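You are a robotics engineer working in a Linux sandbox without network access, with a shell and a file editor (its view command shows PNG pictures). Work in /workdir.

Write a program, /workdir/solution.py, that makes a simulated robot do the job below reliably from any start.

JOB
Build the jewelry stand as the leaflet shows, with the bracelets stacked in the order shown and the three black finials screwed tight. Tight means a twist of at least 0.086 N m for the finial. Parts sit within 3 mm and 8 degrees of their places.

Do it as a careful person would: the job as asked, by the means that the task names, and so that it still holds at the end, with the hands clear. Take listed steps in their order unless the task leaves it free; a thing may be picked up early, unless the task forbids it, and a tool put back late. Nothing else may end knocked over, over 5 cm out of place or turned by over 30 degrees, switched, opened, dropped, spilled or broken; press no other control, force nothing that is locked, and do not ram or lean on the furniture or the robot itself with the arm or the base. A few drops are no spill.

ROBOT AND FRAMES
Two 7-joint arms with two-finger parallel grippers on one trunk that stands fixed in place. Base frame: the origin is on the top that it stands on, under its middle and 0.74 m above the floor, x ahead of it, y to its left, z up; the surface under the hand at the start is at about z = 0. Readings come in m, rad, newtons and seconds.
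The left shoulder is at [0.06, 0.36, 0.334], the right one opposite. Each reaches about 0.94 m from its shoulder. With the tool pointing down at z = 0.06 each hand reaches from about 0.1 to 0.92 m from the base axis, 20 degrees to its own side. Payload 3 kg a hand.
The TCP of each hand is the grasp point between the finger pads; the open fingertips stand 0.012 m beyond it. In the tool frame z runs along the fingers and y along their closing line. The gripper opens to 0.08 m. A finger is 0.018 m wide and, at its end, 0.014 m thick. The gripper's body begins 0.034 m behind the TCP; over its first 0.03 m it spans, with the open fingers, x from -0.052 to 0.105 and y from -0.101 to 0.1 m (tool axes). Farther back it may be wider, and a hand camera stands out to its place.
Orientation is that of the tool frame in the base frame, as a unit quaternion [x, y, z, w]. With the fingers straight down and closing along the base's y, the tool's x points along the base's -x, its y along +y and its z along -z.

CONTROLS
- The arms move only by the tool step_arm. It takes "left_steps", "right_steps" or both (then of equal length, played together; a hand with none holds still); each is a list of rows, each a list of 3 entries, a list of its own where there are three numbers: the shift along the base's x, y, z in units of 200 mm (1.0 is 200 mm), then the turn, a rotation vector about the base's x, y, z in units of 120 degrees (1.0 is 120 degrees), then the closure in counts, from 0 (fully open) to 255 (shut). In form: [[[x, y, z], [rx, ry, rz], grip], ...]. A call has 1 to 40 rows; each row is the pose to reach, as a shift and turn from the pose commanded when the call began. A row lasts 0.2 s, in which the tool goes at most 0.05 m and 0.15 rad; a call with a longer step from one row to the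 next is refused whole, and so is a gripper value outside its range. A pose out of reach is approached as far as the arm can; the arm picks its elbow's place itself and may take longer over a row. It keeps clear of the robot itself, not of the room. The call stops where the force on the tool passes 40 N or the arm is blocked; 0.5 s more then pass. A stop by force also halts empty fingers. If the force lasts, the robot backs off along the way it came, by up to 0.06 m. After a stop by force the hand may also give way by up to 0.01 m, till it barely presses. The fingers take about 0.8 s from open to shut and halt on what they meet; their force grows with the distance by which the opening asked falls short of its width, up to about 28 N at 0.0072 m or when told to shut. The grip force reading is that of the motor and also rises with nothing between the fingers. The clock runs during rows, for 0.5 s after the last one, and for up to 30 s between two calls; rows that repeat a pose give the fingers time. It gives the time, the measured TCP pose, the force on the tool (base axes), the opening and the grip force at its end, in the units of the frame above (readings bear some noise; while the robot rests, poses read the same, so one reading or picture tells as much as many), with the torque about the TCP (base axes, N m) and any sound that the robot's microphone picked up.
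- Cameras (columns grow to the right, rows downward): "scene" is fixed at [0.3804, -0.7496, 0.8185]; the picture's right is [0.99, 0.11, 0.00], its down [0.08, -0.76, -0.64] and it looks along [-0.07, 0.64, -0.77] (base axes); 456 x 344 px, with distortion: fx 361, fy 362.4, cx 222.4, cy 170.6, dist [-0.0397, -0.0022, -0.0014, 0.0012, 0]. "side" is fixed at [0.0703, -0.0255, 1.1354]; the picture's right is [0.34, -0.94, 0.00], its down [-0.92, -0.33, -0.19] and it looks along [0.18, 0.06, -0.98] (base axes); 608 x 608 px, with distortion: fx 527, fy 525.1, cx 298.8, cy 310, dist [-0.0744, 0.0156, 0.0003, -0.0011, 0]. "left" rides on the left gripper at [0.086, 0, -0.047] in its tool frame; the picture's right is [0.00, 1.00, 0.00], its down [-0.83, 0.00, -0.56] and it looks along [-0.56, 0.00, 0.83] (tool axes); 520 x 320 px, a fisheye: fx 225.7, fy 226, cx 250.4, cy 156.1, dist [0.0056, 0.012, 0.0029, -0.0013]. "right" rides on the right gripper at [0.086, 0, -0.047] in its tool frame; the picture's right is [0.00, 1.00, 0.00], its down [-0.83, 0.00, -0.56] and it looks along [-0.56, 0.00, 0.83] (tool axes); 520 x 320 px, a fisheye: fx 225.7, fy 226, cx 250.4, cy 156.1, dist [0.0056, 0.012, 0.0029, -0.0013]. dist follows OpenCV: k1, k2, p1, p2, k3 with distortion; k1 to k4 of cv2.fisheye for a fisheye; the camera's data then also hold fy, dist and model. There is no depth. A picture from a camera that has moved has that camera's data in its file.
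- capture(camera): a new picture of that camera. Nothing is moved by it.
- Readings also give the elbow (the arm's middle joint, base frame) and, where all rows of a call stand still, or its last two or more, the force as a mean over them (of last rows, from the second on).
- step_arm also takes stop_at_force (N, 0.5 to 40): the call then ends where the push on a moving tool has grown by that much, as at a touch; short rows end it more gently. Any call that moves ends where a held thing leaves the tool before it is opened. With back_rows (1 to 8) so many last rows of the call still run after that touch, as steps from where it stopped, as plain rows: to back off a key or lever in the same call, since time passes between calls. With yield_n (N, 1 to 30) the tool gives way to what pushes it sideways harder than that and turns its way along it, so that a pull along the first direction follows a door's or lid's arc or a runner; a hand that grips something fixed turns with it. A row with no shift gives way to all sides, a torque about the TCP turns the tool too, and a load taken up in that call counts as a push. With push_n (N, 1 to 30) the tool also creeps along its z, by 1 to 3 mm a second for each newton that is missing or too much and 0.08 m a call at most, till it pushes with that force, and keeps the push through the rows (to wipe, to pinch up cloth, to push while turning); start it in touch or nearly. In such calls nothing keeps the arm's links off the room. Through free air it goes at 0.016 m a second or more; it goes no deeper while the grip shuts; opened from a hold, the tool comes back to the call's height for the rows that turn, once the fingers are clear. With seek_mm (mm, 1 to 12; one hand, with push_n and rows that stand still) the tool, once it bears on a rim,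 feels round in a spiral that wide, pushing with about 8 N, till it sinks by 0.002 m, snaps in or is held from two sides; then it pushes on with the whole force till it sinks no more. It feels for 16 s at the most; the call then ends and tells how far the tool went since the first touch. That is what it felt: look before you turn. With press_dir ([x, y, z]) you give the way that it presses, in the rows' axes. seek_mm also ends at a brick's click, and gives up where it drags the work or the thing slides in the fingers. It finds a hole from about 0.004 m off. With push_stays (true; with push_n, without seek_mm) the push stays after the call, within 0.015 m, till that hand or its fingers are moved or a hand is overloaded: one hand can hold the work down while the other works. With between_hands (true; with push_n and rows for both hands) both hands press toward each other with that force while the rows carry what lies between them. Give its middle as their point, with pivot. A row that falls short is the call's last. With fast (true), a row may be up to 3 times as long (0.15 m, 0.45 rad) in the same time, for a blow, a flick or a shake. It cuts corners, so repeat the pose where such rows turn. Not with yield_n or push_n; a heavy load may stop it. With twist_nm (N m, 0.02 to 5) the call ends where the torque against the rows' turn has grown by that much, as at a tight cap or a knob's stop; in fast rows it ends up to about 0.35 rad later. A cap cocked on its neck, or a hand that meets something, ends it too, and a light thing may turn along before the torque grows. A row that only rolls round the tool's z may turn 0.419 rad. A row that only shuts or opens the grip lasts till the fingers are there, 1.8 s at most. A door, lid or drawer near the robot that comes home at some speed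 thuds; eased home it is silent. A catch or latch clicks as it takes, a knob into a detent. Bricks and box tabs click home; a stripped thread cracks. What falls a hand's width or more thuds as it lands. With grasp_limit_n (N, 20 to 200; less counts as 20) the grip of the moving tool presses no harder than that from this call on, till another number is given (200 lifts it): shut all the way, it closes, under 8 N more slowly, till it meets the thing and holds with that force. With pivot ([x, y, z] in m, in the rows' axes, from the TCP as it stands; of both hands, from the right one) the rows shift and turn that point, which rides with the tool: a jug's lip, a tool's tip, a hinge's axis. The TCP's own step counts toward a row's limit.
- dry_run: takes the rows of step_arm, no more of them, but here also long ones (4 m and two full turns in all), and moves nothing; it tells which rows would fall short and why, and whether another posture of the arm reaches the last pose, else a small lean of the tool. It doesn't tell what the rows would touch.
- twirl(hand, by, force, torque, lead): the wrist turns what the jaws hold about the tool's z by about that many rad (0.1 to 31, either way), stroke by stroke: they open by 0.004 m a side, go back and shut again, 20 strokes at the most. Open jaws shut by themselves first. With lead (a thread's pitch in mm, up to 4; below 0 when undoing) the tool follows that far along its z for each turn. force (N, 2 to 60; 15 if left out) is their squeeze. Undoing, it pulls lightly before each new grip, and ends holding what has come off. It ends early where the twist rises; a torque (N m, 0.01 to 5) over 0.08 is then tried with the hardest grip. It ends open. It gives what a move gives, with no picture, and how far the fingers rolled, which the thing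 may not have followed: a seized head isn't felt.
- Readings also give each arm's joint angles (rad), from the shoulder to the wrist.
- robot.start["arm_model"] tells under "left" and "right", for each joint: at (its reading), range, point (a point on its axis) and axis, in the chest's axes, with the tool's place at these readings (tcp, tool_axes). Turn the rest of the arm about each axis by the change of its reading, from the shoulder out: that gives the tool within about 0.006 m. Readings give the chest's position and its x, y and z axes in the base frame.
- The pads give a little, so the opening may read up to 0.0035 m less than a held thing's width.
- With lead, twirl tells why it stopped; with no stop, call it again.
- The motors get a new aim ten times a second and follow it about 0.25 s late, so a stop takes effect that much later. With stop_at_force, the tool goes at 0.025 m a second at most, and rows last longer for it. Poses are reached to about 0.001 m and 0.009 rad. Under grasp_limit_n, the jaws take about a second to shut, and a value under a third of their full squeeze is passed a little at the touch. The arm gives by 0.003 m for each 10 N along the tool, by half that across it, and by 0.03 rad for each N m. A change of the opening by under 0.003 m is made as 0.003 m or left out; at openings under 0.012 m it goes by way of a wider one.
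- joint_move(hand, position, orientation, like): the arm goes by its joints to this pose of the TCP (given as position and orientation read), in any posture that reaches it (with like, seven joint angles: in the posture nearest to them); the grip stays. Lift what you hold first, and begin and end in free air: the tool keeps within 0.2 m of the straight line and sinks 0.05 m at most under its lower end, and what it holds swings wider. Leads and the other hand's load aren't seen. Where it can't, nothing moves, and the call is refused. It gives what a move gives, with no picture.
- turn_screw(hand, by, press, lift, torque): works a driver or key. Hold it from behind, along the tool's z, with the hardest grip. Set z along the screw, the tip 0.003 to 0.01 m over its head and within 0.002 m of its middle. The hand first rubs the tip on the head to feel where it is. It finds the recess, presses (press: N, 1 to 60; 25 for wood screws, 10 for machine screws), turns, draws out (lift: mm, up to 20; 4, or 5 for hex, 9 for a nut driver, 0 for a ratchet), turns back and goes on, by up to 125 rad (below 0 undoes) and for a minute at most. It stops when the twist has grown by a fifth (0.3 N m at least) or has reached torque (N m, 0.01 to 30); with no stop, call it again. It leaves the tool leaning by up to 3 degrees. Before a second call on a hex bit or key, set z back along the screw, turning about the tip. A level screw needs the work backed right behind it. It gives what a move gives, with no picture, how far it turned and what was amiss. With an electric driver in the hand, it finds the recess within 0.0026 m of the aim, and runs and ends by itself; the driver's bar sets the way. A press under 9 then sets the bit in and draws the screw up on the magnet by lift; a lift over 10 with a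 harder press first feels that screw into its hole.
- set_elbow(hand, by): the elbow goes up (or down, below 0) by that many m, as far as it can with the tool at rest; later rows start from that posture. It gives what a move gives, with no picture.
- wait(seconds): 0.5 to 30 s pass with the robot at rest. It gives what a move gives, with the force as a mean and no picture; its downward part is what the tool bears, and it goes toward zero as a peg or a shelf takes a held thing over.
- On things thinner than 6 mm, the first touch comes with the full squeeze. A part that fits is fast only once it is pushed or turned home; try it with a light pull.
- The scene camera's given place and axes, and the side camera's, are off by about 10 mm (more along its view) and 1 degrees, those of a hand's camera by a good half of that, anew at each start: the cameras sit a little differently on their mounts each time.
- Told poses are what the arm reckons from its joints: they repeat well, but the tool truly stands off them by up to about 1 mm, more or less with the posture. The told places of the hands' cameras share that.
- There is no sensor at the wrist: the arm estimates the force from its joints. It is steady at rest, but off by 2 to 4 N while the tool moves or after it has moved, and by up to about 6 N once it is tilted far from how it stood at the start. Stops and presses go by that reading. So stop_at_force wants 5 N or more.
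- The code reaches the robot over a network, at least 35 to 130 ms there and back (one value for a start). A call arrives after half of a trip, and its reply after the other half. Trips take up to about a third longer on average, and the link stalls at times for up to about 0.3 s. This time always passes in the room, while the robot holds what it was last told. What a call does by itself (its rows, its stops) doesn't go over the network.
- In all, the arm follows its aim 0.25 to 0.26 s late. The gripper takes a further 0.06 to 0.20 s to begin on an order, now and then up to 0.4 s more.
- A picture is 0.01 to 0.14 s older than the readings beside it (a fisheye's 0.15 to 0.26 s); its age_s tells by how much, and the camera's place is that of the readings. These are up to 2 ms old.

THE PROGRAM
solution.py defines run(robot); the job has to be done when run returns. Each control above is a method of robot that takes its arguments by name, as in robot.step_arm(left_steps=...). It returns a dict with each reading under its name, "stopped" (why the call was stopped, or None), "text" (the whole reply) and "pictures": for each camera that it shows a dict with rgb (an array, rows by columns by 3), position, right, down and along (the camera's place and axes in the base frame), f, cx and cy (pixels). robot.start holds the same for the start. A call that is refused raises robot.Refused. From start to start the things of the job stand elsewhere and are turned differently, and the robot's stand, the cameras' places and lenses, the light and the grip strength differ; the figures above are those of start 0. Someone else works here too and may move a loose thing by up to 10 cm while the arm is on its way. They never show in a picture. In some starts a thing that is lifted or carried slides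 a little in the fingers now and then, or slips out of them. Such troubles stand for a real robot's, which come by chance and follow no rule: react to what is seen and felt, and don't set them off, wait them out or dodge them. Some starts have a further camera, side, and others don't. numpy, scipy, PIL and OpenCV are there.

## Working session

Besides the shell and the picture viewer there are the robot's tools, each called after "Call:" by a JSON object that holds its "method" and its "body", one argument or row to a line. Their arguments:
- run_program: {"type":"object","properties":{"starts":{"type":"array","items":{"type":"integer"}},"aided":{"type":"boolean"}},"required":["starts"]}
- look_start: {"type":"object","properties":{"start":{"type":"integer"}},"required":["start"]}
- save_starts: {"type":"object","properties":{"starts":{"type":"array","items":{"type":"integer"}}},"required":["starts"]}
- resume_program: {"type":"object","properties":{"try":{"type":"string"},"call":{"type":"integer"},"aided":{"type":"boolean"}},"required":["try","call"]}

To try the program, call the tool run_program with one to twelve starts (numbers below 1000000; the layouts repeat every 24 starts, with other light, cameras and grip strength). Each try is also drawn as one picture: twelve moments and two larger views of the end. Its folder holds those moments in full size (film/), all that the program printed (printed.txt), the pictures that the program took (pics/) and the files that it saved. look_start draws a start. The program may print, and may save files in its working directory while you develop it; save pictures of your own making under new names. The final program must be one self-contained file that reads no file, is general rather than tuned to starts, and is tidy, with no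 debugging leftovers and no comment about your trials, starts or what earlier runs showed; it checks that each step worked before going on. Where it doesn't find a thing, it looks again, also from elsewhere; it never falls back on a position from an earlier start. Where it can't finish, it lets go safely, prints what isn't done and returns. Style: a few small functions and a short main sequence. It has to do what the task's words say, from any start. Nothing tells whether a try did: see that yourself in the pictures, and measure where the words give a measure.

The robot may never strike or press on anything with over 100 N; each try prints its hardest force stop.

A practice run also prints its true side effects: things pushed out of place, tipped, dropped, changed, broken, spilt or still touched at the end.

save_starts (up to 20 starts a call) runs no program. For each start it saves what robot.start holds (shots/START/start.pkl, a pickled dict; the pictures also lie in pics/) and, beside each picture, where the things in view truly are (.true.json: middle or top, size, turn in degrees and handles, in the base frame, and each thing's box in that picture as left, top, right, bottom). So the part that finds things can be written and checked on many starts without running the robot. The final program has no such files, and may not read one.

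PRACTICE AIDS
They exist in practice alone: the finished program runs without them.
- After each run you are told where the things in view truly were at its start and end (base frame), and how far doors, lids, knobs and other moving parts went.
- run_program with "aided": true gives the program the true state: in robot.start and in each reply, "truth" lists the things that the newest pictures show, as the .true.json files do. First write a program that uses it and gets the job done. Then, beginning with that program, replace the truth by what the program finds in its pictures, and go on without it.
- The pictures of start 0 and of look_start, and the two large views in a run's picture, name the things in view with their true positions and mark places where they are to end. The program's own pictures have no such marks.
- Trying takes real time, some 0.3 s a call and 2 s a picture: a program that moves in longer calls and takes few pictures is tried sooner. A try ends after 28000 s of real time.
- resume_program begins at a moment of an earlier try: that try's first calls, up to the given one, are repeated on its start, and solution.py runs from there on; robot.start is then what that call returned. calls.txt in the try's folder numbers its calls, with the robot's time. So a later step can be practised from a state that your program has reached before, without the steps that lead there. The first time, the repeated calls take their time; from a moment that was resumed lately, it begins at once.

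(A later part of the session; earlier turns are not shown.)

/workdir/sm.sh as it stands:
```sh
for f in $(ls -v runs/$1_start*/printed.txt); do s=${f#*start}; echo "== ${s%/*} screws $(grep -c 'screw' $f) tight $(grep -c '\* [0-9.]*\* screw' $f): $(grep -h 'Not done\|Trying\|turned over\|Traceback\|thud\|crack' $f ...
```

Call:
{"method": "run_program", "body": {
  "starts": [108,109,110,111,112,113,114,115,116,117,118,119]
}}

```text
start 108: the program ran to its end; ended at 1702 s after 1005 calls; force stops 1, the hardest at 40 N; side effects: none; picture: runs/048_start108/film.png
truly, at the start (base frame, m): marble base middle [0.346, -0.05, 0.026], turned -90.0 degrees; bracelet column middle [0.469, -0.248, 0.042], turned 75.0 degrees; resin bracelet middle [0.189, -0.339, 0.012], turned 79.0 degrees; resin bracelet middle [0.286, -0.265, 0.014], turned -90.0 degrees; resin bracelet middle [0.283, -0.478, 0.011], turned 77.0 degrees; ring cone middle [0.466, 0.05, 0.035], turned -90.0 degrees; ring cone middle [0.359, 0.122, 0.035], turned 151.0 degrees; earring cup middle [0.464, -0.125, 0.015], turned -90.0 degrees; tall brass post middle [0.441, 0.205, 0.111], turned -90.0 degrees; necklace bar middle [0.207, -0.014, 0.013], turned -98.0 degrees; medium brass post middle [0.441, 0.26, 0.091], turned -90.0 degrees; necklace bar middle [0.354, 0.224, 0.023], turned -55.0 degrees; short brass post middle [0.441, 0.15, 0.071], turned -90.0 degrees; necklace bar middle [0.469, 0.347, 0.015], turned -64.0 degrees; finial middle [0.21, 0.099, 0.016], turned -46.0 degrees; finial middle [0.378, 0.389, 0.012], turned 131.0 degrees
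truly, at the end (base frame, m): marble base middle [0.346, -0.05, 0.026], turned -90.0 degrees; bracelet column middle [0.32, 0.038, 0.06], turned 152.0 degrees; resin bracelet middle [0.321, 0.038, 0.032], turned -177.0 degrees; resin bracelet middle [0.321, 0.037, 0.048], turned -2.0 degrees; resin bracelet middle [0.322, 0.039, 0.064], turned -55.0 degrees; ring cone middle [0.315, -0.086, 0.053], turned -15.0 degrees; ring cone middle [0.315, -0.038, 0.053], turned 27.0 degrees; earring cup middle [0.318, -0.148, 0.027], turned -42.0 degrees; tall brass post middle [0.394, 0.04, 0.129], turned -87.0 degrees; necklace bar middle [0.394, 0.04, 0.223], turned -90.0 degrees; medium brass post middle [0.394, -0.05, 0.109], turned -178.0 degrees; necklace bar middle [0.394, -0.05, 0.183], turned -93.0 degrees; short brass post middle [0.394, -0.14, 0.089], turned -88.0 degrees; necklace bar middle [0.394, -0.14, 0.143], turned 88.0 degrees; finial middle [0.394, -0.05, 0.195], turned -133.0 degrees; finial middle [0.394, -0.14, 0.155], turned 21.0 degrees

start 109: the program ran to its end; ended at 1890 s after 1062 calls; force stops 1, the hardest at 40 N; side effects: none; picture: runs/048_start109/film.png
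truly, at the start (base frame, m): marble base middle [0.346, 0.05, 0.026], turned -90.0 degrees; bracelet column middle [0.467, -0.128, 0.042], turned -109.0 degrees; resin bracelet middle [0.126, -0.152, 0.008], turned -31.0 degrees; resin bracelet middle [0.25, -0.304, 0.014], turned -105.0 degrees; resin bracelet middle [0.455, -0.346, 0.014], turned -79.0 degrees; ring cone middle [0.48, 0.17, 0.035], turned -17.0 degrees; ring cone middle [0.458, 0.041, 0.035], turned 127.0 degrees; earring cup middle [0.464, -0.025, 0.015], turned -90.0 degrees; tall brass post middle [0.441, 0.305, 0.111], turned -90.0 degrees; necklace bar middle [0.235, 0.316, 0.019], turned -58.0 degrees; medium brass post middle [0.441, 0.36, 0.091], turned -90.0 degrees; necklace bar middle [0.306, 0.29, 0.023], turned -90.0 degrees; short brass post middle [0.441, 0.25, 0.071], turned -90.0 degrees; necklace bar middle [0.379, 0.317, 0.022], turned 130.0 degrees; finial middle [0.398, 0.483, 0.012], turned -86.0 degrees; finial middle [0.317, 0.447, 0.018], turned -126.0 degrees
truly, at the end (base frame, m): marble base middle [0.346, 0.05, 0.026], turned -90.0 degrees; bracelet column middle [0.32, 0.138, 0.06], turned -33.0 degrees; resin bracelet middle [0.32, 0.138, 0.032], turned -150.0 degrees; resin bracelet middle [0.32, 0.138, 0.048], turned 147.0 degrees; resin bracelet middle [0.321, 0.138, 0.064], turned 43.0 degrees; ring cone middle [0.314, 0.062, 0.053], turned -45.0 degrees; ring cone middle [0.314, 0.014, 0.053], turned 106.0 degrees; earring cup middle [0.319, -0.048, 0.027], turned -66.0 degrees; tall brass post middle [0.394, 0.14, 0.129], turned -88.0 degrees; necklace bar middle [0.394, 0.14, 0.223], turned 90.0 degrees; medium brass post middle [0.394, 0.05, 0.109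], turned -177.0 degrees; necklace bar middle [0.394, 0.05, 0.183], turned -90.0 degrees; short brass post middle [0.394, -0.04, 0.089], turned -178.0 degrees; necklace bar middle [0.394, -0.04, 0.143], turned 90.0 degrees; finial middle [0.394, -0.04, 0.155], turned -49.0 degrees; finial middle [0.394, 0.14, 0.235], turned 145.0 degrees

start 110: the program ran to its end; ended at 1759 s after 1025 calls; force stops 0; side effects: none; picture: runs/048_start110/film.png
truly, at the start (base frame, m): marble base middle [0.346, 0.05, 0.026], turned -90.0 degrees; bracelet column middle [0.4, -0.145, 0.042], turned -62.0 degrees; resin bracelet middle [0.172, -0.223, 0.008], turned 98.0 degrees; resin bracelet middle [0.286, -0.165, 0.014], turned -90.0 degrees; resin bracelet middle [0.481, -0.257, 0.014], turned -108.0 degrees; ring cone middle [0.466, 0.15, 0.035], turned -90.0 degrees; ring cone middle [0.471, 0.069, 0.035], turned -91.0 degrees; earring cup middle [0.464, -0.025, 0.015], turned -90.0 degrees; tall brass post middle [0.441, 0.305, 0.111], turned -90.0 degrees; necklace bar middle [0.216, 0.283, 0.017], turned 62.0 degrees; medium brass post middle [0.441, 0.36, 0.091], turned -90.0 degrees; necklace bar middle [0.306, 0.29, 0.023], turned -90.0 degrees; short brass post middle [0.441, 0.25, 0.071], turned -90.0 degrees; necklace bar middle [0.502, 0.395, 0.014], turned 65.0 degrees; finial middle [0.226, 0.12, 0.018], turned -107.0 degrees; finial middle [0.339, 0.504, 0.012], turned 37.0 degrees
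truly, at the end (base frame, m): marble base middle [0.346, 0.05, 0.026], turned -90.0 degrees; bracelet column middle [0.321, 0.138, 0.06], turned -152.0 degrees; resin bracelet middle [0.32, 0.138, 0.032], turned 79.0 degrees; resin bracelet middle [0.321, 0.138, 0.048], turned -90.0 degrees; resin bracelet middle [0.321, 0.138, 0.064], turned -92.0 degrees; ring cone middle [0.315, 0.062, 0.053], turned -102.0 degrees; ring cone middle [0.314, 0.014, 0.053], turned -150.0 degrees; earring cup middle [0.319, -0.048, 0.027], turned -27.0 degrees; tall brass post middle [0.394, 0.14, 0.129], turned -89.0 degrees; necklace bar middle [0.394, 0.14, 0.223], turned -90.0 degrees; medium brass post middle [0.394, 0.05, 0.109], turned -177.0 degrees; necklace bar middle [0.394, 0.05, 0.183], turned 90.0 degrees; short brass post middle [0.394, -0.04, 0.089], turned -178.0 degrees; necklace bar middle [0.394, -0.04, 0.143], turned -90.0 degrees; finial middle [0.394, 0.14, 0.235], turned -30.0 degrees; finial middle [0.394, 0.05, 0.195], turned -106.0 degrees

start 111: the program ran to its end; ended at 2160 s after 1233 calls; force stops 0; side effects: none; picture: runs/048_start111/film.png
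truly, at the start (base frame, m): marble base middle [0.346, -0.05, 0.026], turned -90.0 degrees; bracelet column middle [0.417, -0.271, 0.042], turned 58.0 degrees; resin bracelet middle [0.219, -0.409, 0.014], turned 121.0 degrees; resin bracelet middle [0.236, -0.273, 0.014], turned 10.0 degrees; resin bracelet middle [0.343, -0.362, 0.014], turned 89.0 degrees; ring cone middle [0.455, 0.057, 0.035], turned 100.0 degrees; ring cone middle [0.447, 0.005, 0.035], turned -108.0 degrees; earring cup middle [0.464, -0.125, 0.015], turned -90.0 degrees; tall brass post middle [0.441, 0.205, 0.111], turned -90.0 degrees; necklace bar middle [0.217, 0.222, 0.018], turned -150.0 degrees; medium brass post middle [0.441, 0.26, 0.091], turned -90.0 degrees; necklace bar middle [0.235, 0.007, 0.015], turned 85.0 degrees; short brass post middle [0.441, 0.15, 0.071], turned -90.0 degrees; necklace bar middle [0.326, 0.19, 0.023], turned -120.0 degrees; finial middle [0.238, 0.397, 0.012], turned 34.0 degrees; finial middle [0.435, 0.365, 0.012], turned -5.0 degrees
truly, at the end (base frame, m): marble base middle [0.346, -0.05, 0.026], turned -90.0 degrees; bracelet column middle [0.32, 0.038, 0.06], turned 141.0 degrees; resin bracelet middle [0.321, 0.038, 0.032], turned 110.0 degrees; resin bracelet middle [0.32, 0.038, 0.048], turned 83.0 degrees; resin bracelet middle [0.321, 0.039, 0.064], turned 121.0 degrees; ring cone middle [0.314, -0.086, 0.053], turned -169.0 degrees; ring cone middle [0.314, -0.038, 0.053], turned -96.0 degrees; earring cup middle [0.318, -0.148, 0.027], turned -30.0 degrees; tall brass post middle [0.394, 0.04, 0.129], turned 93.0 degrees; necklace bar middle [0.394, -0.05, 0.183], turned -90.0 degrees; medium brass post middle [0.394, -0.05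, 0.109], turned 180.0 degrees; necklace bar middle [0.394, 0.04, 0.223], turned 90.0 degrees; short brass post middle [0.394, -0.14, 0.089], turned -91.0 degrees; necklace bar middle [0.394, -0.14, 0.143], turned -90.0 degrees; finial middle [0.394, -0.05, 0.195], turned -99.0 degrees; finial middle [0.394, -0.14, 0.155], turned 148.0 degrees

start 112: the program ran to its end; ended at 1874 s after 1077 calls; force stops 0; side effects: none; picture: runs/048_start112/film.png
truly, at the start (base frame, m): marble base middle [0.349, 0.041, 0.026], turned -90.0 degrees; bracelet column middle [0.459, -0.179, 0.042], turned 162.0 degrees; resin bracelet middle [0.202, -0.324, 0.012], turned -155.0 degrees; resin bracelet middle [0.126, -0.156, 0.008], turned 80.0 degrees; resin bracelet middle [0.441, -0.309, 0.014], turned -71.0 degrees; ring cone middle [0.464, 0.155, 0.035], turned 48.0 degrees; ring cone middle [0.37, -0.125, 0.035], turned -96.0 degrees; earring cup middle [0.468, 0.038, 0.015], turned -93.0 degrees; tall brass post middle [0.444, 0.295, 0.111], turned -90.0 degrees; necklace bar middle [0.206, 0.039, 0.009], turned -89.0 degrees; medium brass post middle [0.444, 0.35, 0.091], turned -90.0 degrees; necklace bar middle [0.464, 0.429, 0.015], turned -122.0 degrees; short brass post middle [0.444, 0.24, 0.071], turned -90.0 degrees; necklace bar middle [0.2, 0.38, 0.01], turned -16.0 degrees; finial middle [0.489, 0.318, 0.018], turned -78.0 degrees; finial middle [0.287, 0.448, 0.015], turned -148.0 degrees
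truly, at the end (base frame, m): marble base middle [0.349, 0.04, 0.026], turned -90.0 degrees; bracelet column middle [0.324, 0.129, 0.06], turned -69.0 degrees; resin bracelet middle [0.324, 0.128, 0.032], turned -159.0 degrees; resin bracelet middle [0.323, 0.128, 0.048], turned 140.0 degrees; resin bracelet middle [0.324, 0.129, 0.064], turned -159.0 degrees; ring cone middle [0.318, 0.005, 0.053], turned 3.0 degrees; ring cone middle [0.318, 0.052, 0.053], turned 9.0 degrees; earring cup middle [0.322, -0.057, 0.027], turned -13.0 degrees; tall brass post middle [0.398, 0.13, 0.129], turned 90.0 degrees; necklace bar middle [0.398, 0.04, 0.183], turned -91.0 degrees; medium brass post middle [0.397, 0.04, 0.109], turned -178.0 degrees; necklace bar middle [0.397, -0.05, 0.143], turned -92.0 degrees; short brass post middle [0.397, -0.05, 0.089], turned -178.0 degrees; necklace bar middle [0.398, 0.13, 0.223], turned 89.0 degrees; finial middle [0.397, -0.05, 0.155], turned -1.0 degrees; finial middle [0.397, 0.04, 0.195], turned -41.0 degrees

start 113: the program ran to its end; ended at 1626 s after 906 calls; force stops 0; side effects: none; picture: runs/048_start113/film.png
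truly, at the start (base frame, m): marble base middle [0.346, 0.05, 0.026], turned -90.0 degrees; bracelet column middle [0.365, -0.172, 0.042], turned 36.0 degrees; resin bracelet middle [0.286, -0.28, 0.014], turned -90.0 degrees; resin bracelet middle [0.217, -0.176, 0.014], turned 71.0 degrees; resin bracelet middle [0.481, -0.31, 0.014], turned 81.0 degrees; ring cone middle [0.476, 0.113, 0.035], turned -104.0 degrees; ring cone middle [0.466, 0.054, 0.035], turned -143.0 degrees; earring cup middle [0.464, -0.025, 0.015], turned -90.0 degrees; tall brass post middle [0.441, 0.305, 0.111], turned -90.0 degrees; necklace bar middle [0.229, 0.235, 0.015], turned -2.0 degrees; medium brass post middle [0.441, 0.36, 0.091], turned -90.0 degrees; necklace bar middle [0.258, 0.47, 0.013], turned 156.0 degrees; short brass post middle [0.441, 0.25, 0.071], turned -90.0 degrees; necklace bar middle [0.38, 0.361, 0.02], turned -116.0 degrees; finial middle [0.2, 0.333, 0.012], turned -15.0 degrees; finial middle [0.243, 0.081, 0.018], turned 111.0 degrees
truly, at the end (base frame, m): marble base middle [0.346, 0.05, 0.026], turned -90.0 degrees; bracelet column middle [0.32, 0.138, 0.06], turned -92.0 degrees; resin bracelet middle [0.32, 0.137, 0.032], turned 121.0 degrees; resin bracelet middle [0.32, 0.137, 0.048], turned -78.0 degrees; resin bracelet middle [0.321, 0.138, 0.064], turned -176.0 degrees; ring cone middle [0.314, 0.014, 0.053], turned -161.0 degrees; ring cone middle [0.315, 0.062, 0.053], turned 143.0 degrees; earring cup middle [0.319, -0.047, 0.027], turned -58.0 degrees; tall brass post middle [0.394, 0.14, 0.129], turned -87.0 degrees; necklace bar middle [0.394, 0.14, 0.223], turned -90.0 degrees; medium brass post middle [0.394, 0.05, 0.109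], turned -178.0 degrees; necklace bar middle [0.394, 0.05, 0.183], turned -92.0 degrees; short brass post middle [0.394, -0.04, 0.089], turned -177.0 degrees; necklace bar middle [0.394, -0.04, 0.143], turned 89.0 degrees; finial middle [0.394, 0.14, 0.235], turned -119.0 degrees; finial middle [0.394, 0.05, 0.195], turned 10.0 degrees

start 114: the program ran to its end; ended at 1860 s after 1059 calls; force stops 1, the hardest at 40 N; side effects: none; picture: runs/048_start114/film.png
truly, at the start (base frame, m): marble base middle [0.346, 0.15, 0.026], turned -90.0 degrees; bracelet column middle [0.409, -0.069, 0.042], turned -52.0 degrees; resin bracelet middle [0.286, -0.18, 0.014], turned -90.0 degrees; resin bracelet middle [0.144, -0.138, 0.008], turned 38.0 degrees; resin bracelet middle [0.455, -0.208, 0.014], turned -160.0 degrees; ring cone middle [0.399, 0.342, 0.035], turned 18.0 degrees; ring cone middle [0.485, 0.018, 0.035], turned -173.0 degrees; earring cup middle [0.464, 0.075, 0.015], turned -90.0 degrees; tall brass post middle [0.441, 0.405, 0.111], turned -90.0 degrees; necklace bar middle [0.221, 0.318, 0.015], turned 87.0 degrees; medium brass post middle [0.441, 0.46, 0.091], turned -90.0 degrees; necklace bar middle [0.337, 0.559, 0.014], turned 87.0 degrees; short brass post middle [0.441, 0.35, 0.071], turned -90.0 degrees; necklace bar middle [0.314, 0.406, 0.015], turned -169.0 degrees; finial middle [0.432, 0.511, 0.018], turned -136.0 degrees; finial middle [0.209, 0.491, 0.016], turned 79.0 degrees
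truly, at the end (base frame, m): marble base middle [0.346, 0.15, 0.026], turned -90.0 degrees; bracelet column middle [0.32, 0.238, 0.06], turned 8.0 degrees; resin bracelet middle [0.32, 0.239, 0.032], turned 120.0 degrees; resin bracelet middle [0.32, 0.239, 0.048], turned 39.0 degrees; resin bracelet middle [0.321, 0.238, 0.064], turned 108.0 degrees; ring cone middle [0.314, 0.114, 0.053], turned 76.0 degrees; ring cone middle [0.314, 0.162, 0.053], turned 172.0 degrees; earring cup middle [0.319, 0.052, 0.027], turned -161.0 degrees; tall brass post middle [0.394, 0.24, 0.129], turned -88.0 degrees; necklace bar middle [0.394, 0.24, 0.223], turned 89.0 degrees; medium brass post middle [0.394, 0.15, 0.109], turned 0.0 degrees; necklace bar middle [0.394, 0.06, 0.143], turned -92.0 degrees; short brass post middle [0.394, 0.06, 0.089], turned 2.0 degrees; necklace bar middle [0.394, 0.15, 0.183], turned 90.0 degrees; finial middle [0.394, 0.06, 0.155], turned -127.0 degrees; finial middle [0.394, 0.24, 0.235], turned 122.0 degrees

start 115: the program ran to its end; ended at 1796 s after 1040 calls; force stops 0; side effects: none; picture: runs/048_start115/film.png
truly, at the start (base frame, m): marble base middle [0.346, 0.0, 0.026], turned -90.0 degrees; bracelet column middle [0.469, -0.179, 0.042], turned -96.0 degrees; resin bracelet middle [0.191, -0.349, 0.012], turned 74.0 degrees; resin bracelet middle [0.12, -0.217, 0.008], turned -65.0 degrees; resin bracelet middle [0.486, -0.298, 0.014], turned -5.0 degrees; ring cone middle [0.455, 0.093, 0.035], turned 158.0 degrees; ring cone middle [0.466, 0.03, 0.035], turned -90.0 degrees; earring cup middle [0.466, -0.047, 0.015], turned 9.0 degrees; tall brass post middle [0.441, 0.255, 0.111], turned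 -90.0 degrees; necklace bar middle [0.23, 0.212, 0.015], turned -135.0 degrees; medium brass post middle [0.441, 0.31, 0.091], turned -90.0 degrees; necklace bar middle [0.28, 0.434, 0.009], turned 179.0 degrees; short brass post middle [0.441, 0.2, 0.071], turned -90.0 degrees; necklace bar middle [0.356, 0.24, 0.023], turned -90.0 degrees; finial middle [0.199, 0.334, 0.012], turned -52.0 degrees; finial middle [0.313, 0.302, 0.018], turned 174.0 degrees
truly, at the end (base frame, m): marble base middle [0.346, 0.0, 0.026], turned -90.0 degrees; bracelet column middle [0.32, 0.088, 0.06], turned -72.0 degrees; resin bracelet middle [0.32, 0.089, 0.032], turned -12.0 degrees; resin bracelet middle [0.321, 0.088, 0.048], turned -84.0 degrees; resin bracelet middle [0.321, 0.088, 0.064], turned -37.0 degrees; ring cone middle [0.314, 0.013, 0.053], turned 127.0 degrees; ring cone middle [0.314, -0.036, 0.053], turned -136.0 degrees; earring cup middle [0.319, -0.097, 0.027], turned 80.0 degrees; tall brass post middle [0.394, 0.09, 0.129], turned -90.0 degrees; necklace bar middle [0.394, 0.09, 0.223], turned 90.0 degrees; medium brass post middle [0.394, 0.0, 0.109], turned -180.0 degrees; necklace bar middle [0.394, 0.0, 0.183], turned 90.0 degrees; short brass post middle [0.394, -0.09, 0.089], turned -177.0 degrees; necklace bar middle [0.394, -0.09, 0.143], turned 90.0 degrees; finial middle [0.394, 0.09, 0.235], turned -117.0 degrees; finial middle [0.394, 0.0, 0.195], turned 132.0 degrees

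start 116: the program ran to its end; ended at 1755 s after 1049 calls; force stops 0; side effects: none; picture: runs/048_start116/film.png
truly, at the start (base frame, m): marble base middle [0.346, 0.15, 0.026], turned -90.0 degrees; bracelet column middle [0.471, -0.01, 0.042], turned -86.0 degrees; resin bracelet middle [0.269, -0.17, 0.014], turned -117.0 degrees; resin bracelet middle [0.286, -0.065, 0.014], turned -90.0 degrees; resin bracelet middle [0.438, -0.161, 0.014], turned -157.0 degrees; ring cone middle [0.398, 0.319, 0.035], turned -168.0 degrees; ring cone middle [0.402, 0.371, 0.035], turned -61.0 degrees; earring cup middle [0.462, 0.126, 0.015], turned -7.0 degrees; tall brass post middle [0.441, 0.405, 0.111], turned -90.0 degrees; necklace bar middle [0.309, 0.549, 0.015], turned -9.0 degrees; medium brass post middle [0.441, 0.46, 0.091], turned -90.0 degrees; necklace bar middle [0.306, 0.39, 0.023], turned -90.0 degrees; short brass post middle [0.441, 0.35, 0.071], turned -90.0 degrees; necklace bar middle [0.493, 0.528, 0.015], turned 37.0 degrees; finial middle [0.204, 0.461, 0.012], turned -52.0 degrees; finial middle [0.227, 0.604, 0.012], turned 160.0 degrees
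truly, at the end (base frame, m): marble base middle [0.346, 0.15, 0.026], turned -90.0 degrees; bracelet column middle [0.319, 0.238, 0.06], turned -122.0 degrees; resin bracelet middle [0.319, 0.238, 0.032], turned -72.0 degrees; resin bracelet middle [0.319, 0.238, 0.048], turned 121.0 degrees; resin bracelet middle [0.32, 0.238, 0.064], turned 103.0 degrees; ring cone middle [0.314, 0.162, 0.053], turned 84.0 degrees; ring cone middle [0.313, 0.114, 0.053], turned 43.0 degrees; earring cup middle [0.318, 0.052, 0.027], turned -73.0 degrees; tall brass post middle [0.394, 0.24, 0.129], turned -87.0 degrees; necklace bar middle [0.394, 0.06, 0.143], turned -92.0 degrees; medium brass post middle [0.393, 0.15, 0.109], turned -2.0 degrees; necklace bar middle [0.393, 0.24, 0.223], turned -91.0 degrees; short brass post middle [0.393, 0.06, 0.089], turned -178.0 degrees; necklace bar middle [0.393, 0.15, 0.183], turned -90.0 degrees; finial middle [0.394, 0.24, 0.235], turned -29.0 degrees; finial middle [0.393, 0.15, 0.195], turned 23.0 degrees

start 117: the program ran to its end; ended at 2044 s after 1111 calls; force stops 0; side effects: none; picture: runs/048_start117/film.png
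truly, at the start (base frame, m): marble base middle [0.322, 0.131, 0.026], turned -101.0 degrees; bracelet column middle [0.472, -0.058, 0.042], turned -91.0 degrees; resin bracelet middle [0.197, -0.225, 0.012], turned 41.0 degrees; resin bracelet middle [0.131, -0.11, 0.008], turned -9.0 degrees; resin bracelet middle [0.406, -0.188, 0.014], turned -21.0 degrees; ring cone middle [0.473, 0.225, 0.035], turned -176.0 degrees; ring cone middle [0.364, -0.064, 0.035], turned -83.0 degrees; earring cup middle [0.464, 0.075, 0.015], turned -90.0 degrees; tall brass post middle [0.441, 0.405, 0.111], turned -90.0 degrees; necklace bar middle [0.217, 0.455, 0.015], turned -111.0 degrees; medium brass post middle [0.441, 0.46, 0.091], turned -90.0 degrees; necklace bar middle [0.342, 0.554, 0.014], turned 11.0 degrees; short brass post middle [0.441, 0.35, 0.071], turned -90.0 degrees; necklace bar middle [0.33, 0.435, 0.022], turned -145.0 degrees; finial middle [0.476, 0.422, 0.018], turned -78.0 degrees; finial middle [0.205, 0.586, 0.012], turned 41.0 degrees
truly, at the end (base frame, m): marble base middle [0.322, 0.131, 0.026], turned -101.0 degrees; bracelet column middle [0.314, 0.223, 0.06], turned 56.0 degrees; resin bracelet middle [0.313, 0.224, 0.032], turned 16.0 degrees; resin bracelet middle [0.314, 0.223, 0.048], turned -20.0 degrees; resin bracelet middle [0.315, 0.223, 0.064], turned -138.0 degrees; ring cone middle [0.284, 0.102, 0.053], turned 139.0 degrees; ring cone middle [0.293, 0.149, 0.053], turned -13.0 degrees; earring cup middle [0.275, 0.04, 0.027], turned 172.0 degrees; tall brass post middle [0.387, 0.21, 0.129], turned 81.0 degrees; necklace bar middle [0.369, 0.122, 0.183], turned 77.0 degrees; medium brass post middle [0.369, 0.122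, 0.109], turned -9.0 degrees; necklace bar middle [0.387, 0.21, 0.223], turned -101.0 degrees; short brass post middle [0.352, 0.034, 0.089], turned -9.0 degrees; necklace bar middle [0.352, 0.034, 0.143], turned 78.0 degrees; finial middle [0.369, 0.122, 0.195], turned -7.0 degrees; finial middle [0.387, 0.21, 0.235], turned -104.0 degrees

start 118: the program ran to its end; ended at 1621 s after 902 calls; force stops 0; side effects: none; picture: runs/048_start118/film.png
truly, at the start (base frame, m): marble base middle [0.346, -0.05, 0.026], turned -90.0 degrees; bracelet column middle [0.47, -0.265, 0.042], turned 171.0 degrees; resin bracelet middle [0.234, -0.399, 0.014], turned -119.0 degrees; resin bracelet middle [0.266, -0.264, 0.014], turned -150.0 degrees; resin bracelet middle [0.403, -0.4, 0.014], turned 79.0 degrees; ring cone middle [0.478, -0.049, 0.035], turned 23.0 degrees; ring cone middle [0.481, -0.185, 0.035], turned 140.0 degrees; earring cup middle [0.469, 0.03, 0.015], turned 13.0 degrees; tall brass post middle [0.441, 0.205, 0.111], turned -90.0 degrees; necklace bar middle [0.427, 0.346, 0.015], turned 99.0 degrees; medium brass post middle [0.441, 0.26, 0.091], turned -90.0 degrees; necklace bar middle [0.321, 0.213, 0.023], turned 103.0 degrees; short brass post middle [0.441, 0.15, 0.071], turned -90.0 degrees; necklace bar middle [0.223, 0.301, 0.015], turned -142.0 degrees; finial middle [0.488, 0.206, 0.018], turned -22.0 degrees; finial middle [0.288, 0.405, 0.012], turned -92.0 degrees
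truly, at the end (base frame, m): marble base middle [0.346, -0.05, 0.026], turned -90.0 degrees; bracelet column middle [0.321, 0.038, 0.06], turned -94.0 degrees; resin bracelet middle [0.32, 0.038, 0.032], turned 104.0 degrees; resin bracelet middle [0.321, 0.038, 0.048], turned 26.0 degrees; resin bracelet middle [0.321, 0.038, 0.064], turned 149.0 degrees; ring cone middle [0.315, -0.039, 0.053], turned 82.0 degrees; ring cone middle [0.314, -0.087, 0.053], turned -121.0 degrees; earring cup middle [0.318, -0.149, 0.027], turned -20.0 degrees; tall brass post middle [0.394, 0.04, 0.129], turned -93.0 degrees; necklace bar middle [0.394, -0.14, 0.143], turned 89.0 degrees; medium brass post middle [0.394, -0.05, 0.109], turned -178.0 degrees; necklace bar middle [0.394, -0.05, 0.183], turned -92.0 degrees; short brass post middle [0.394, -0.14, 0.089], turned -87.0 degrees; necklace bar middle [0.394, 0.04, 0.223], turned 91.0 degrees; finial middle [0.394, -0.05, 0.195], turned 62.0 degrees; finial middle [0.394, 0.04, 0.235], turned 12.0 degrees

start 119: the program ran to its end; ended at 2052 s after 1117 calls; force stops 0; side effects: none; picture: runs/048_start119/film.png
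truly, at the start (base frame, m): marble base middle [0.296, 0.0, 0.026], turned -90.0 degrees; bracelet column middle [0.328, -0.218, 0.042], turned 146.0 degrees; resin bracelet middle [0.206, -0.319, 0.014], turned -180.0 degrees; resin bracelet middle [0.236, -0.215, 0.014], turned -90.0 degrees; resin bracelet middle [0.428, -0.312, 0.014], turned 178.0 degrees; ring cone middle [0.423, 0.074, 0.035], turned -97.0 degrees; ring cone middle [0.416, 0.03, 0.035], turned -90.0 degrees; earring cup middle [0.415, -0.107, 0.015], turned -102.0 degrees; tall brass post middle [0.391, 0.255, 0.111], turned -90.0 degrees; necklace bar middle [0.252, 0.262, 0.015], turned 178.0 degrees; medium brass post middle [0.391, 0.31, 0.091], turned -90.0 degrees; necklace bar middle [0.269, 0.388, 0.015], turned 89.0 degrees; short brass post middle [0.391, 0.2, 0.071], turned -90.0 degrees; necklace bar middle [0.151, 0.145, 0.014], turned -173.0 degrees; finial middle [0.195, 0.059, 0.018], turned 82.0 degrees; finial middle [0.151, 0.216, 0.012], turned -173.0 degrees
truly, at the end (base frame, m): marble base middle [0.296, 0.0, 0.026], turned -90.0 degrees; bracelet column middle [0.27, 0.088, 0.06], turned -175.0 degrees; resin bracelet middle [0.271, 0.088, 0.032], turned -60.0 degrees; resin bracelet middle [0.271, 0.088, 0.048], turned 107.0 degrees; resin bracelet middle [0.271, 0.089, 0.064], turned 71.0 degrees; ring cone middle [0.264, -0.036, 0.053], turned -145.0 degrees; ring cone middle [0.265, 0.012, 0.053], turned 179.0 degrees; earring cup middle [0.269, -0.098, 0.027], turned -29.0 degrees; tall brass post middle [0.344, 0.09, 0.129], turned -87.0 degrees; necklace bar middle [0.345, 0.09, 0.223], turned -90.0 degrees; medium brass post middle [0.344, 0.0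, 0.109], turned -178.0 degrees; necklace bar middle [0.345, 0.0, 0.183], turned -90.0 degrees; short brass post middle [0.344, -0.09, 0.089], turned -179.0 degrees; necklace bar middle [0.344, -0.09, 0.143], turned -90.0 degrees; finial middle [0.345, 0.09, 0.235], turned 139.0 degrees; finial middle [0.344, 0.0, 0.195], turned 161.0 degrees
```

```bash
cd /workdir; cp -r src good048; bash sm.sh 048; for s in 108 109 114; do echo "-- $s"; grep -n -B3 -A4 "passed its limit\|40 N" runs/048_start$s/printed.txt | cut -c1-330; done
```

```text
== 108 screws 3 tight 3: 
== 109 screws 3 tight 3: the red bracelet slipped out of the fingers.;the fingers missed the bar.;
== 110 screws 3 tight 3: 
== 111 screws 3 tight 3: the red bracelet slipped out of the fingers.;the bar has moved.;the finial slipped out of the fingers.;the finial slipped out of the fingers.;
== 112 screws 3 tight 3: the cone slipped out of the fingers.;
== 113 screws 3 tight 3: 
== 114 screws 3 tight 3: the fingers missed the bar.;  turned over 0.23 0.35;the bar has moved.;  turned over 0.23 0.32;the bar is not where it was.;
== 115 screws 3 tight 3: the finial has moved.;
== 116 screws 3 tight 3: the cone slipped out of the fingers.;the tall post slipped out of the fingers.;
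== 117 screws 3 tight 3: the column slipped out of the fingers.;the bar slipped out of the fingers.;the bar slipped out of the fingers.;
== 118 screws 3 tight 3: the fingers met something on their way down to the teal bracelet.;
== 119 screws 3 tight 3: the finial has moved.;
-- 108
150-bar right [206.56 -14.    12.27]
151-  settle v123 fit 0.63 lean 18.9 off flat 6.6 [206.16 -14.08  13.03]
152-  hover v127 sure 0.31 pitch -0
153:  ## right step_arm t846 v128 right joints allow a turn about the tool's z of: [2.443, -5.061] | stops so far: 1, the hardest at 40 N | stopped in row 1 (right hand): the force on the tool passed its limit at 40 N (the readings are from after the stop); the commanded pose is now the measured one
154-  gripped [ 0.5   0.88  1.8  -0.25  0.03  0.3 ] [ 1.3  1.8 -1.1] 0.0174 False
155-  set down [ 407.06 -401.31   16.26] lean 19 -1.2108657766182611
156-bar right [ 407.06 -401.31   15.  ]
157-  settle v130 fit 0.62 lean 2.2 off flat 0.6 [ 403.24 -402.29   14.83]
-- 109
168-bar left [234.22 317.57  17.57]
169-  settle v148 fit 0.73 lean 34.0 off flat 10.0 [235.75 316.2   18.99]
170-  hover v152 sure 0.39 pitch 33
171:  ## left step_arm t1032 v153 left joints allow a turn about the tool's z of: [3.665, -3.142] | stops so far: 1, the hardest at 40 N | stopped in row 1 (left hand): the force on the tool passed its limit at 40 N (the readings are from after the stop); the commanded pose is now the measured one
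172-  gripped [-0.03 -0.31  0.09  0.12 -0.04 -0.12] [-0.5 -1.7  3.6] 0.0 False
173-Trying again: the fingers missed the bar.
174-  base gain False [ 0.23 -0.71  0.    0.    0.   -0.13]
175-  leaflet fit 0.87 [ 0.45 -0.35 -0.08] [-0.5  -0.05]
-- 114
158-bar left [250.36 309.87  15.64]
159-  settle v143 fit 0.59 lean 0.6 off flat 1.4 [250.34 309.56  14.04]
160-  hover v147 sure 0.16 pitch 44
161:  ## left step_arm t1003 v148 left joints allow a turn about the tool's z of: [4.887, -2.094] | stops so far: 1, the hardest at 40 N | stopped in row 1 (left hand): the force on the tool passed its limit at 40 N (the readings are from after the stop); the commanded pose is now the measured one
162-  gripped [-3.63 -0.21  0.82 -0.25  0.87  0.16] [-0.8 -2.7  0. ] 0.0164 False
163-  set down [ 257.45 -127.     17.04] lean 1 1.5853427366414978
164-bar left [ 257.45 -127.     15.  ]
165-  turned over 0.23 0.35
```

```bash
cd /workdir && cat build.sh && ls src && wc -l src/*.py && diff -r src good048 && echo same; ls runs | tail -5
```

```text
#!/bin/bash
# build.sh dev.py eX.py: dev build ; build.sh (no args): final build without the # DEV lines
cd /workdir
if [ $# = 0 ]; then cat src/[0-9]*.py | grep -v '# DEV$' > solution.py; else cat src/[0-9]*.py $@ > solution.py; fi
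python3 -m py_compile solution.py && wc -l solution.py
00_head.py
10_shapes.py
15_kinds.py
20_vision.py
30_kin.py
40_arm.py
50_room.py
60_bench.py
70_handling.py
80_fit.py
82_work.py
90_main.py
    96 src/00_head.py
   150 src/10_shapes.py
    49 src/15_kinds.py
   197 src/20_vision.py
    77 src/30_kin.py
    98 src/40_arm.py
   199 src/50_room.py
   392 src/60_bench.py
   371 src/70_handling.py
    36 src/80_fit.py
   436 src/82_work.py
    32 src/90_main.py
  2133 total
same
048_start115
048_start116
048_start117
048_start118
048_start119
```

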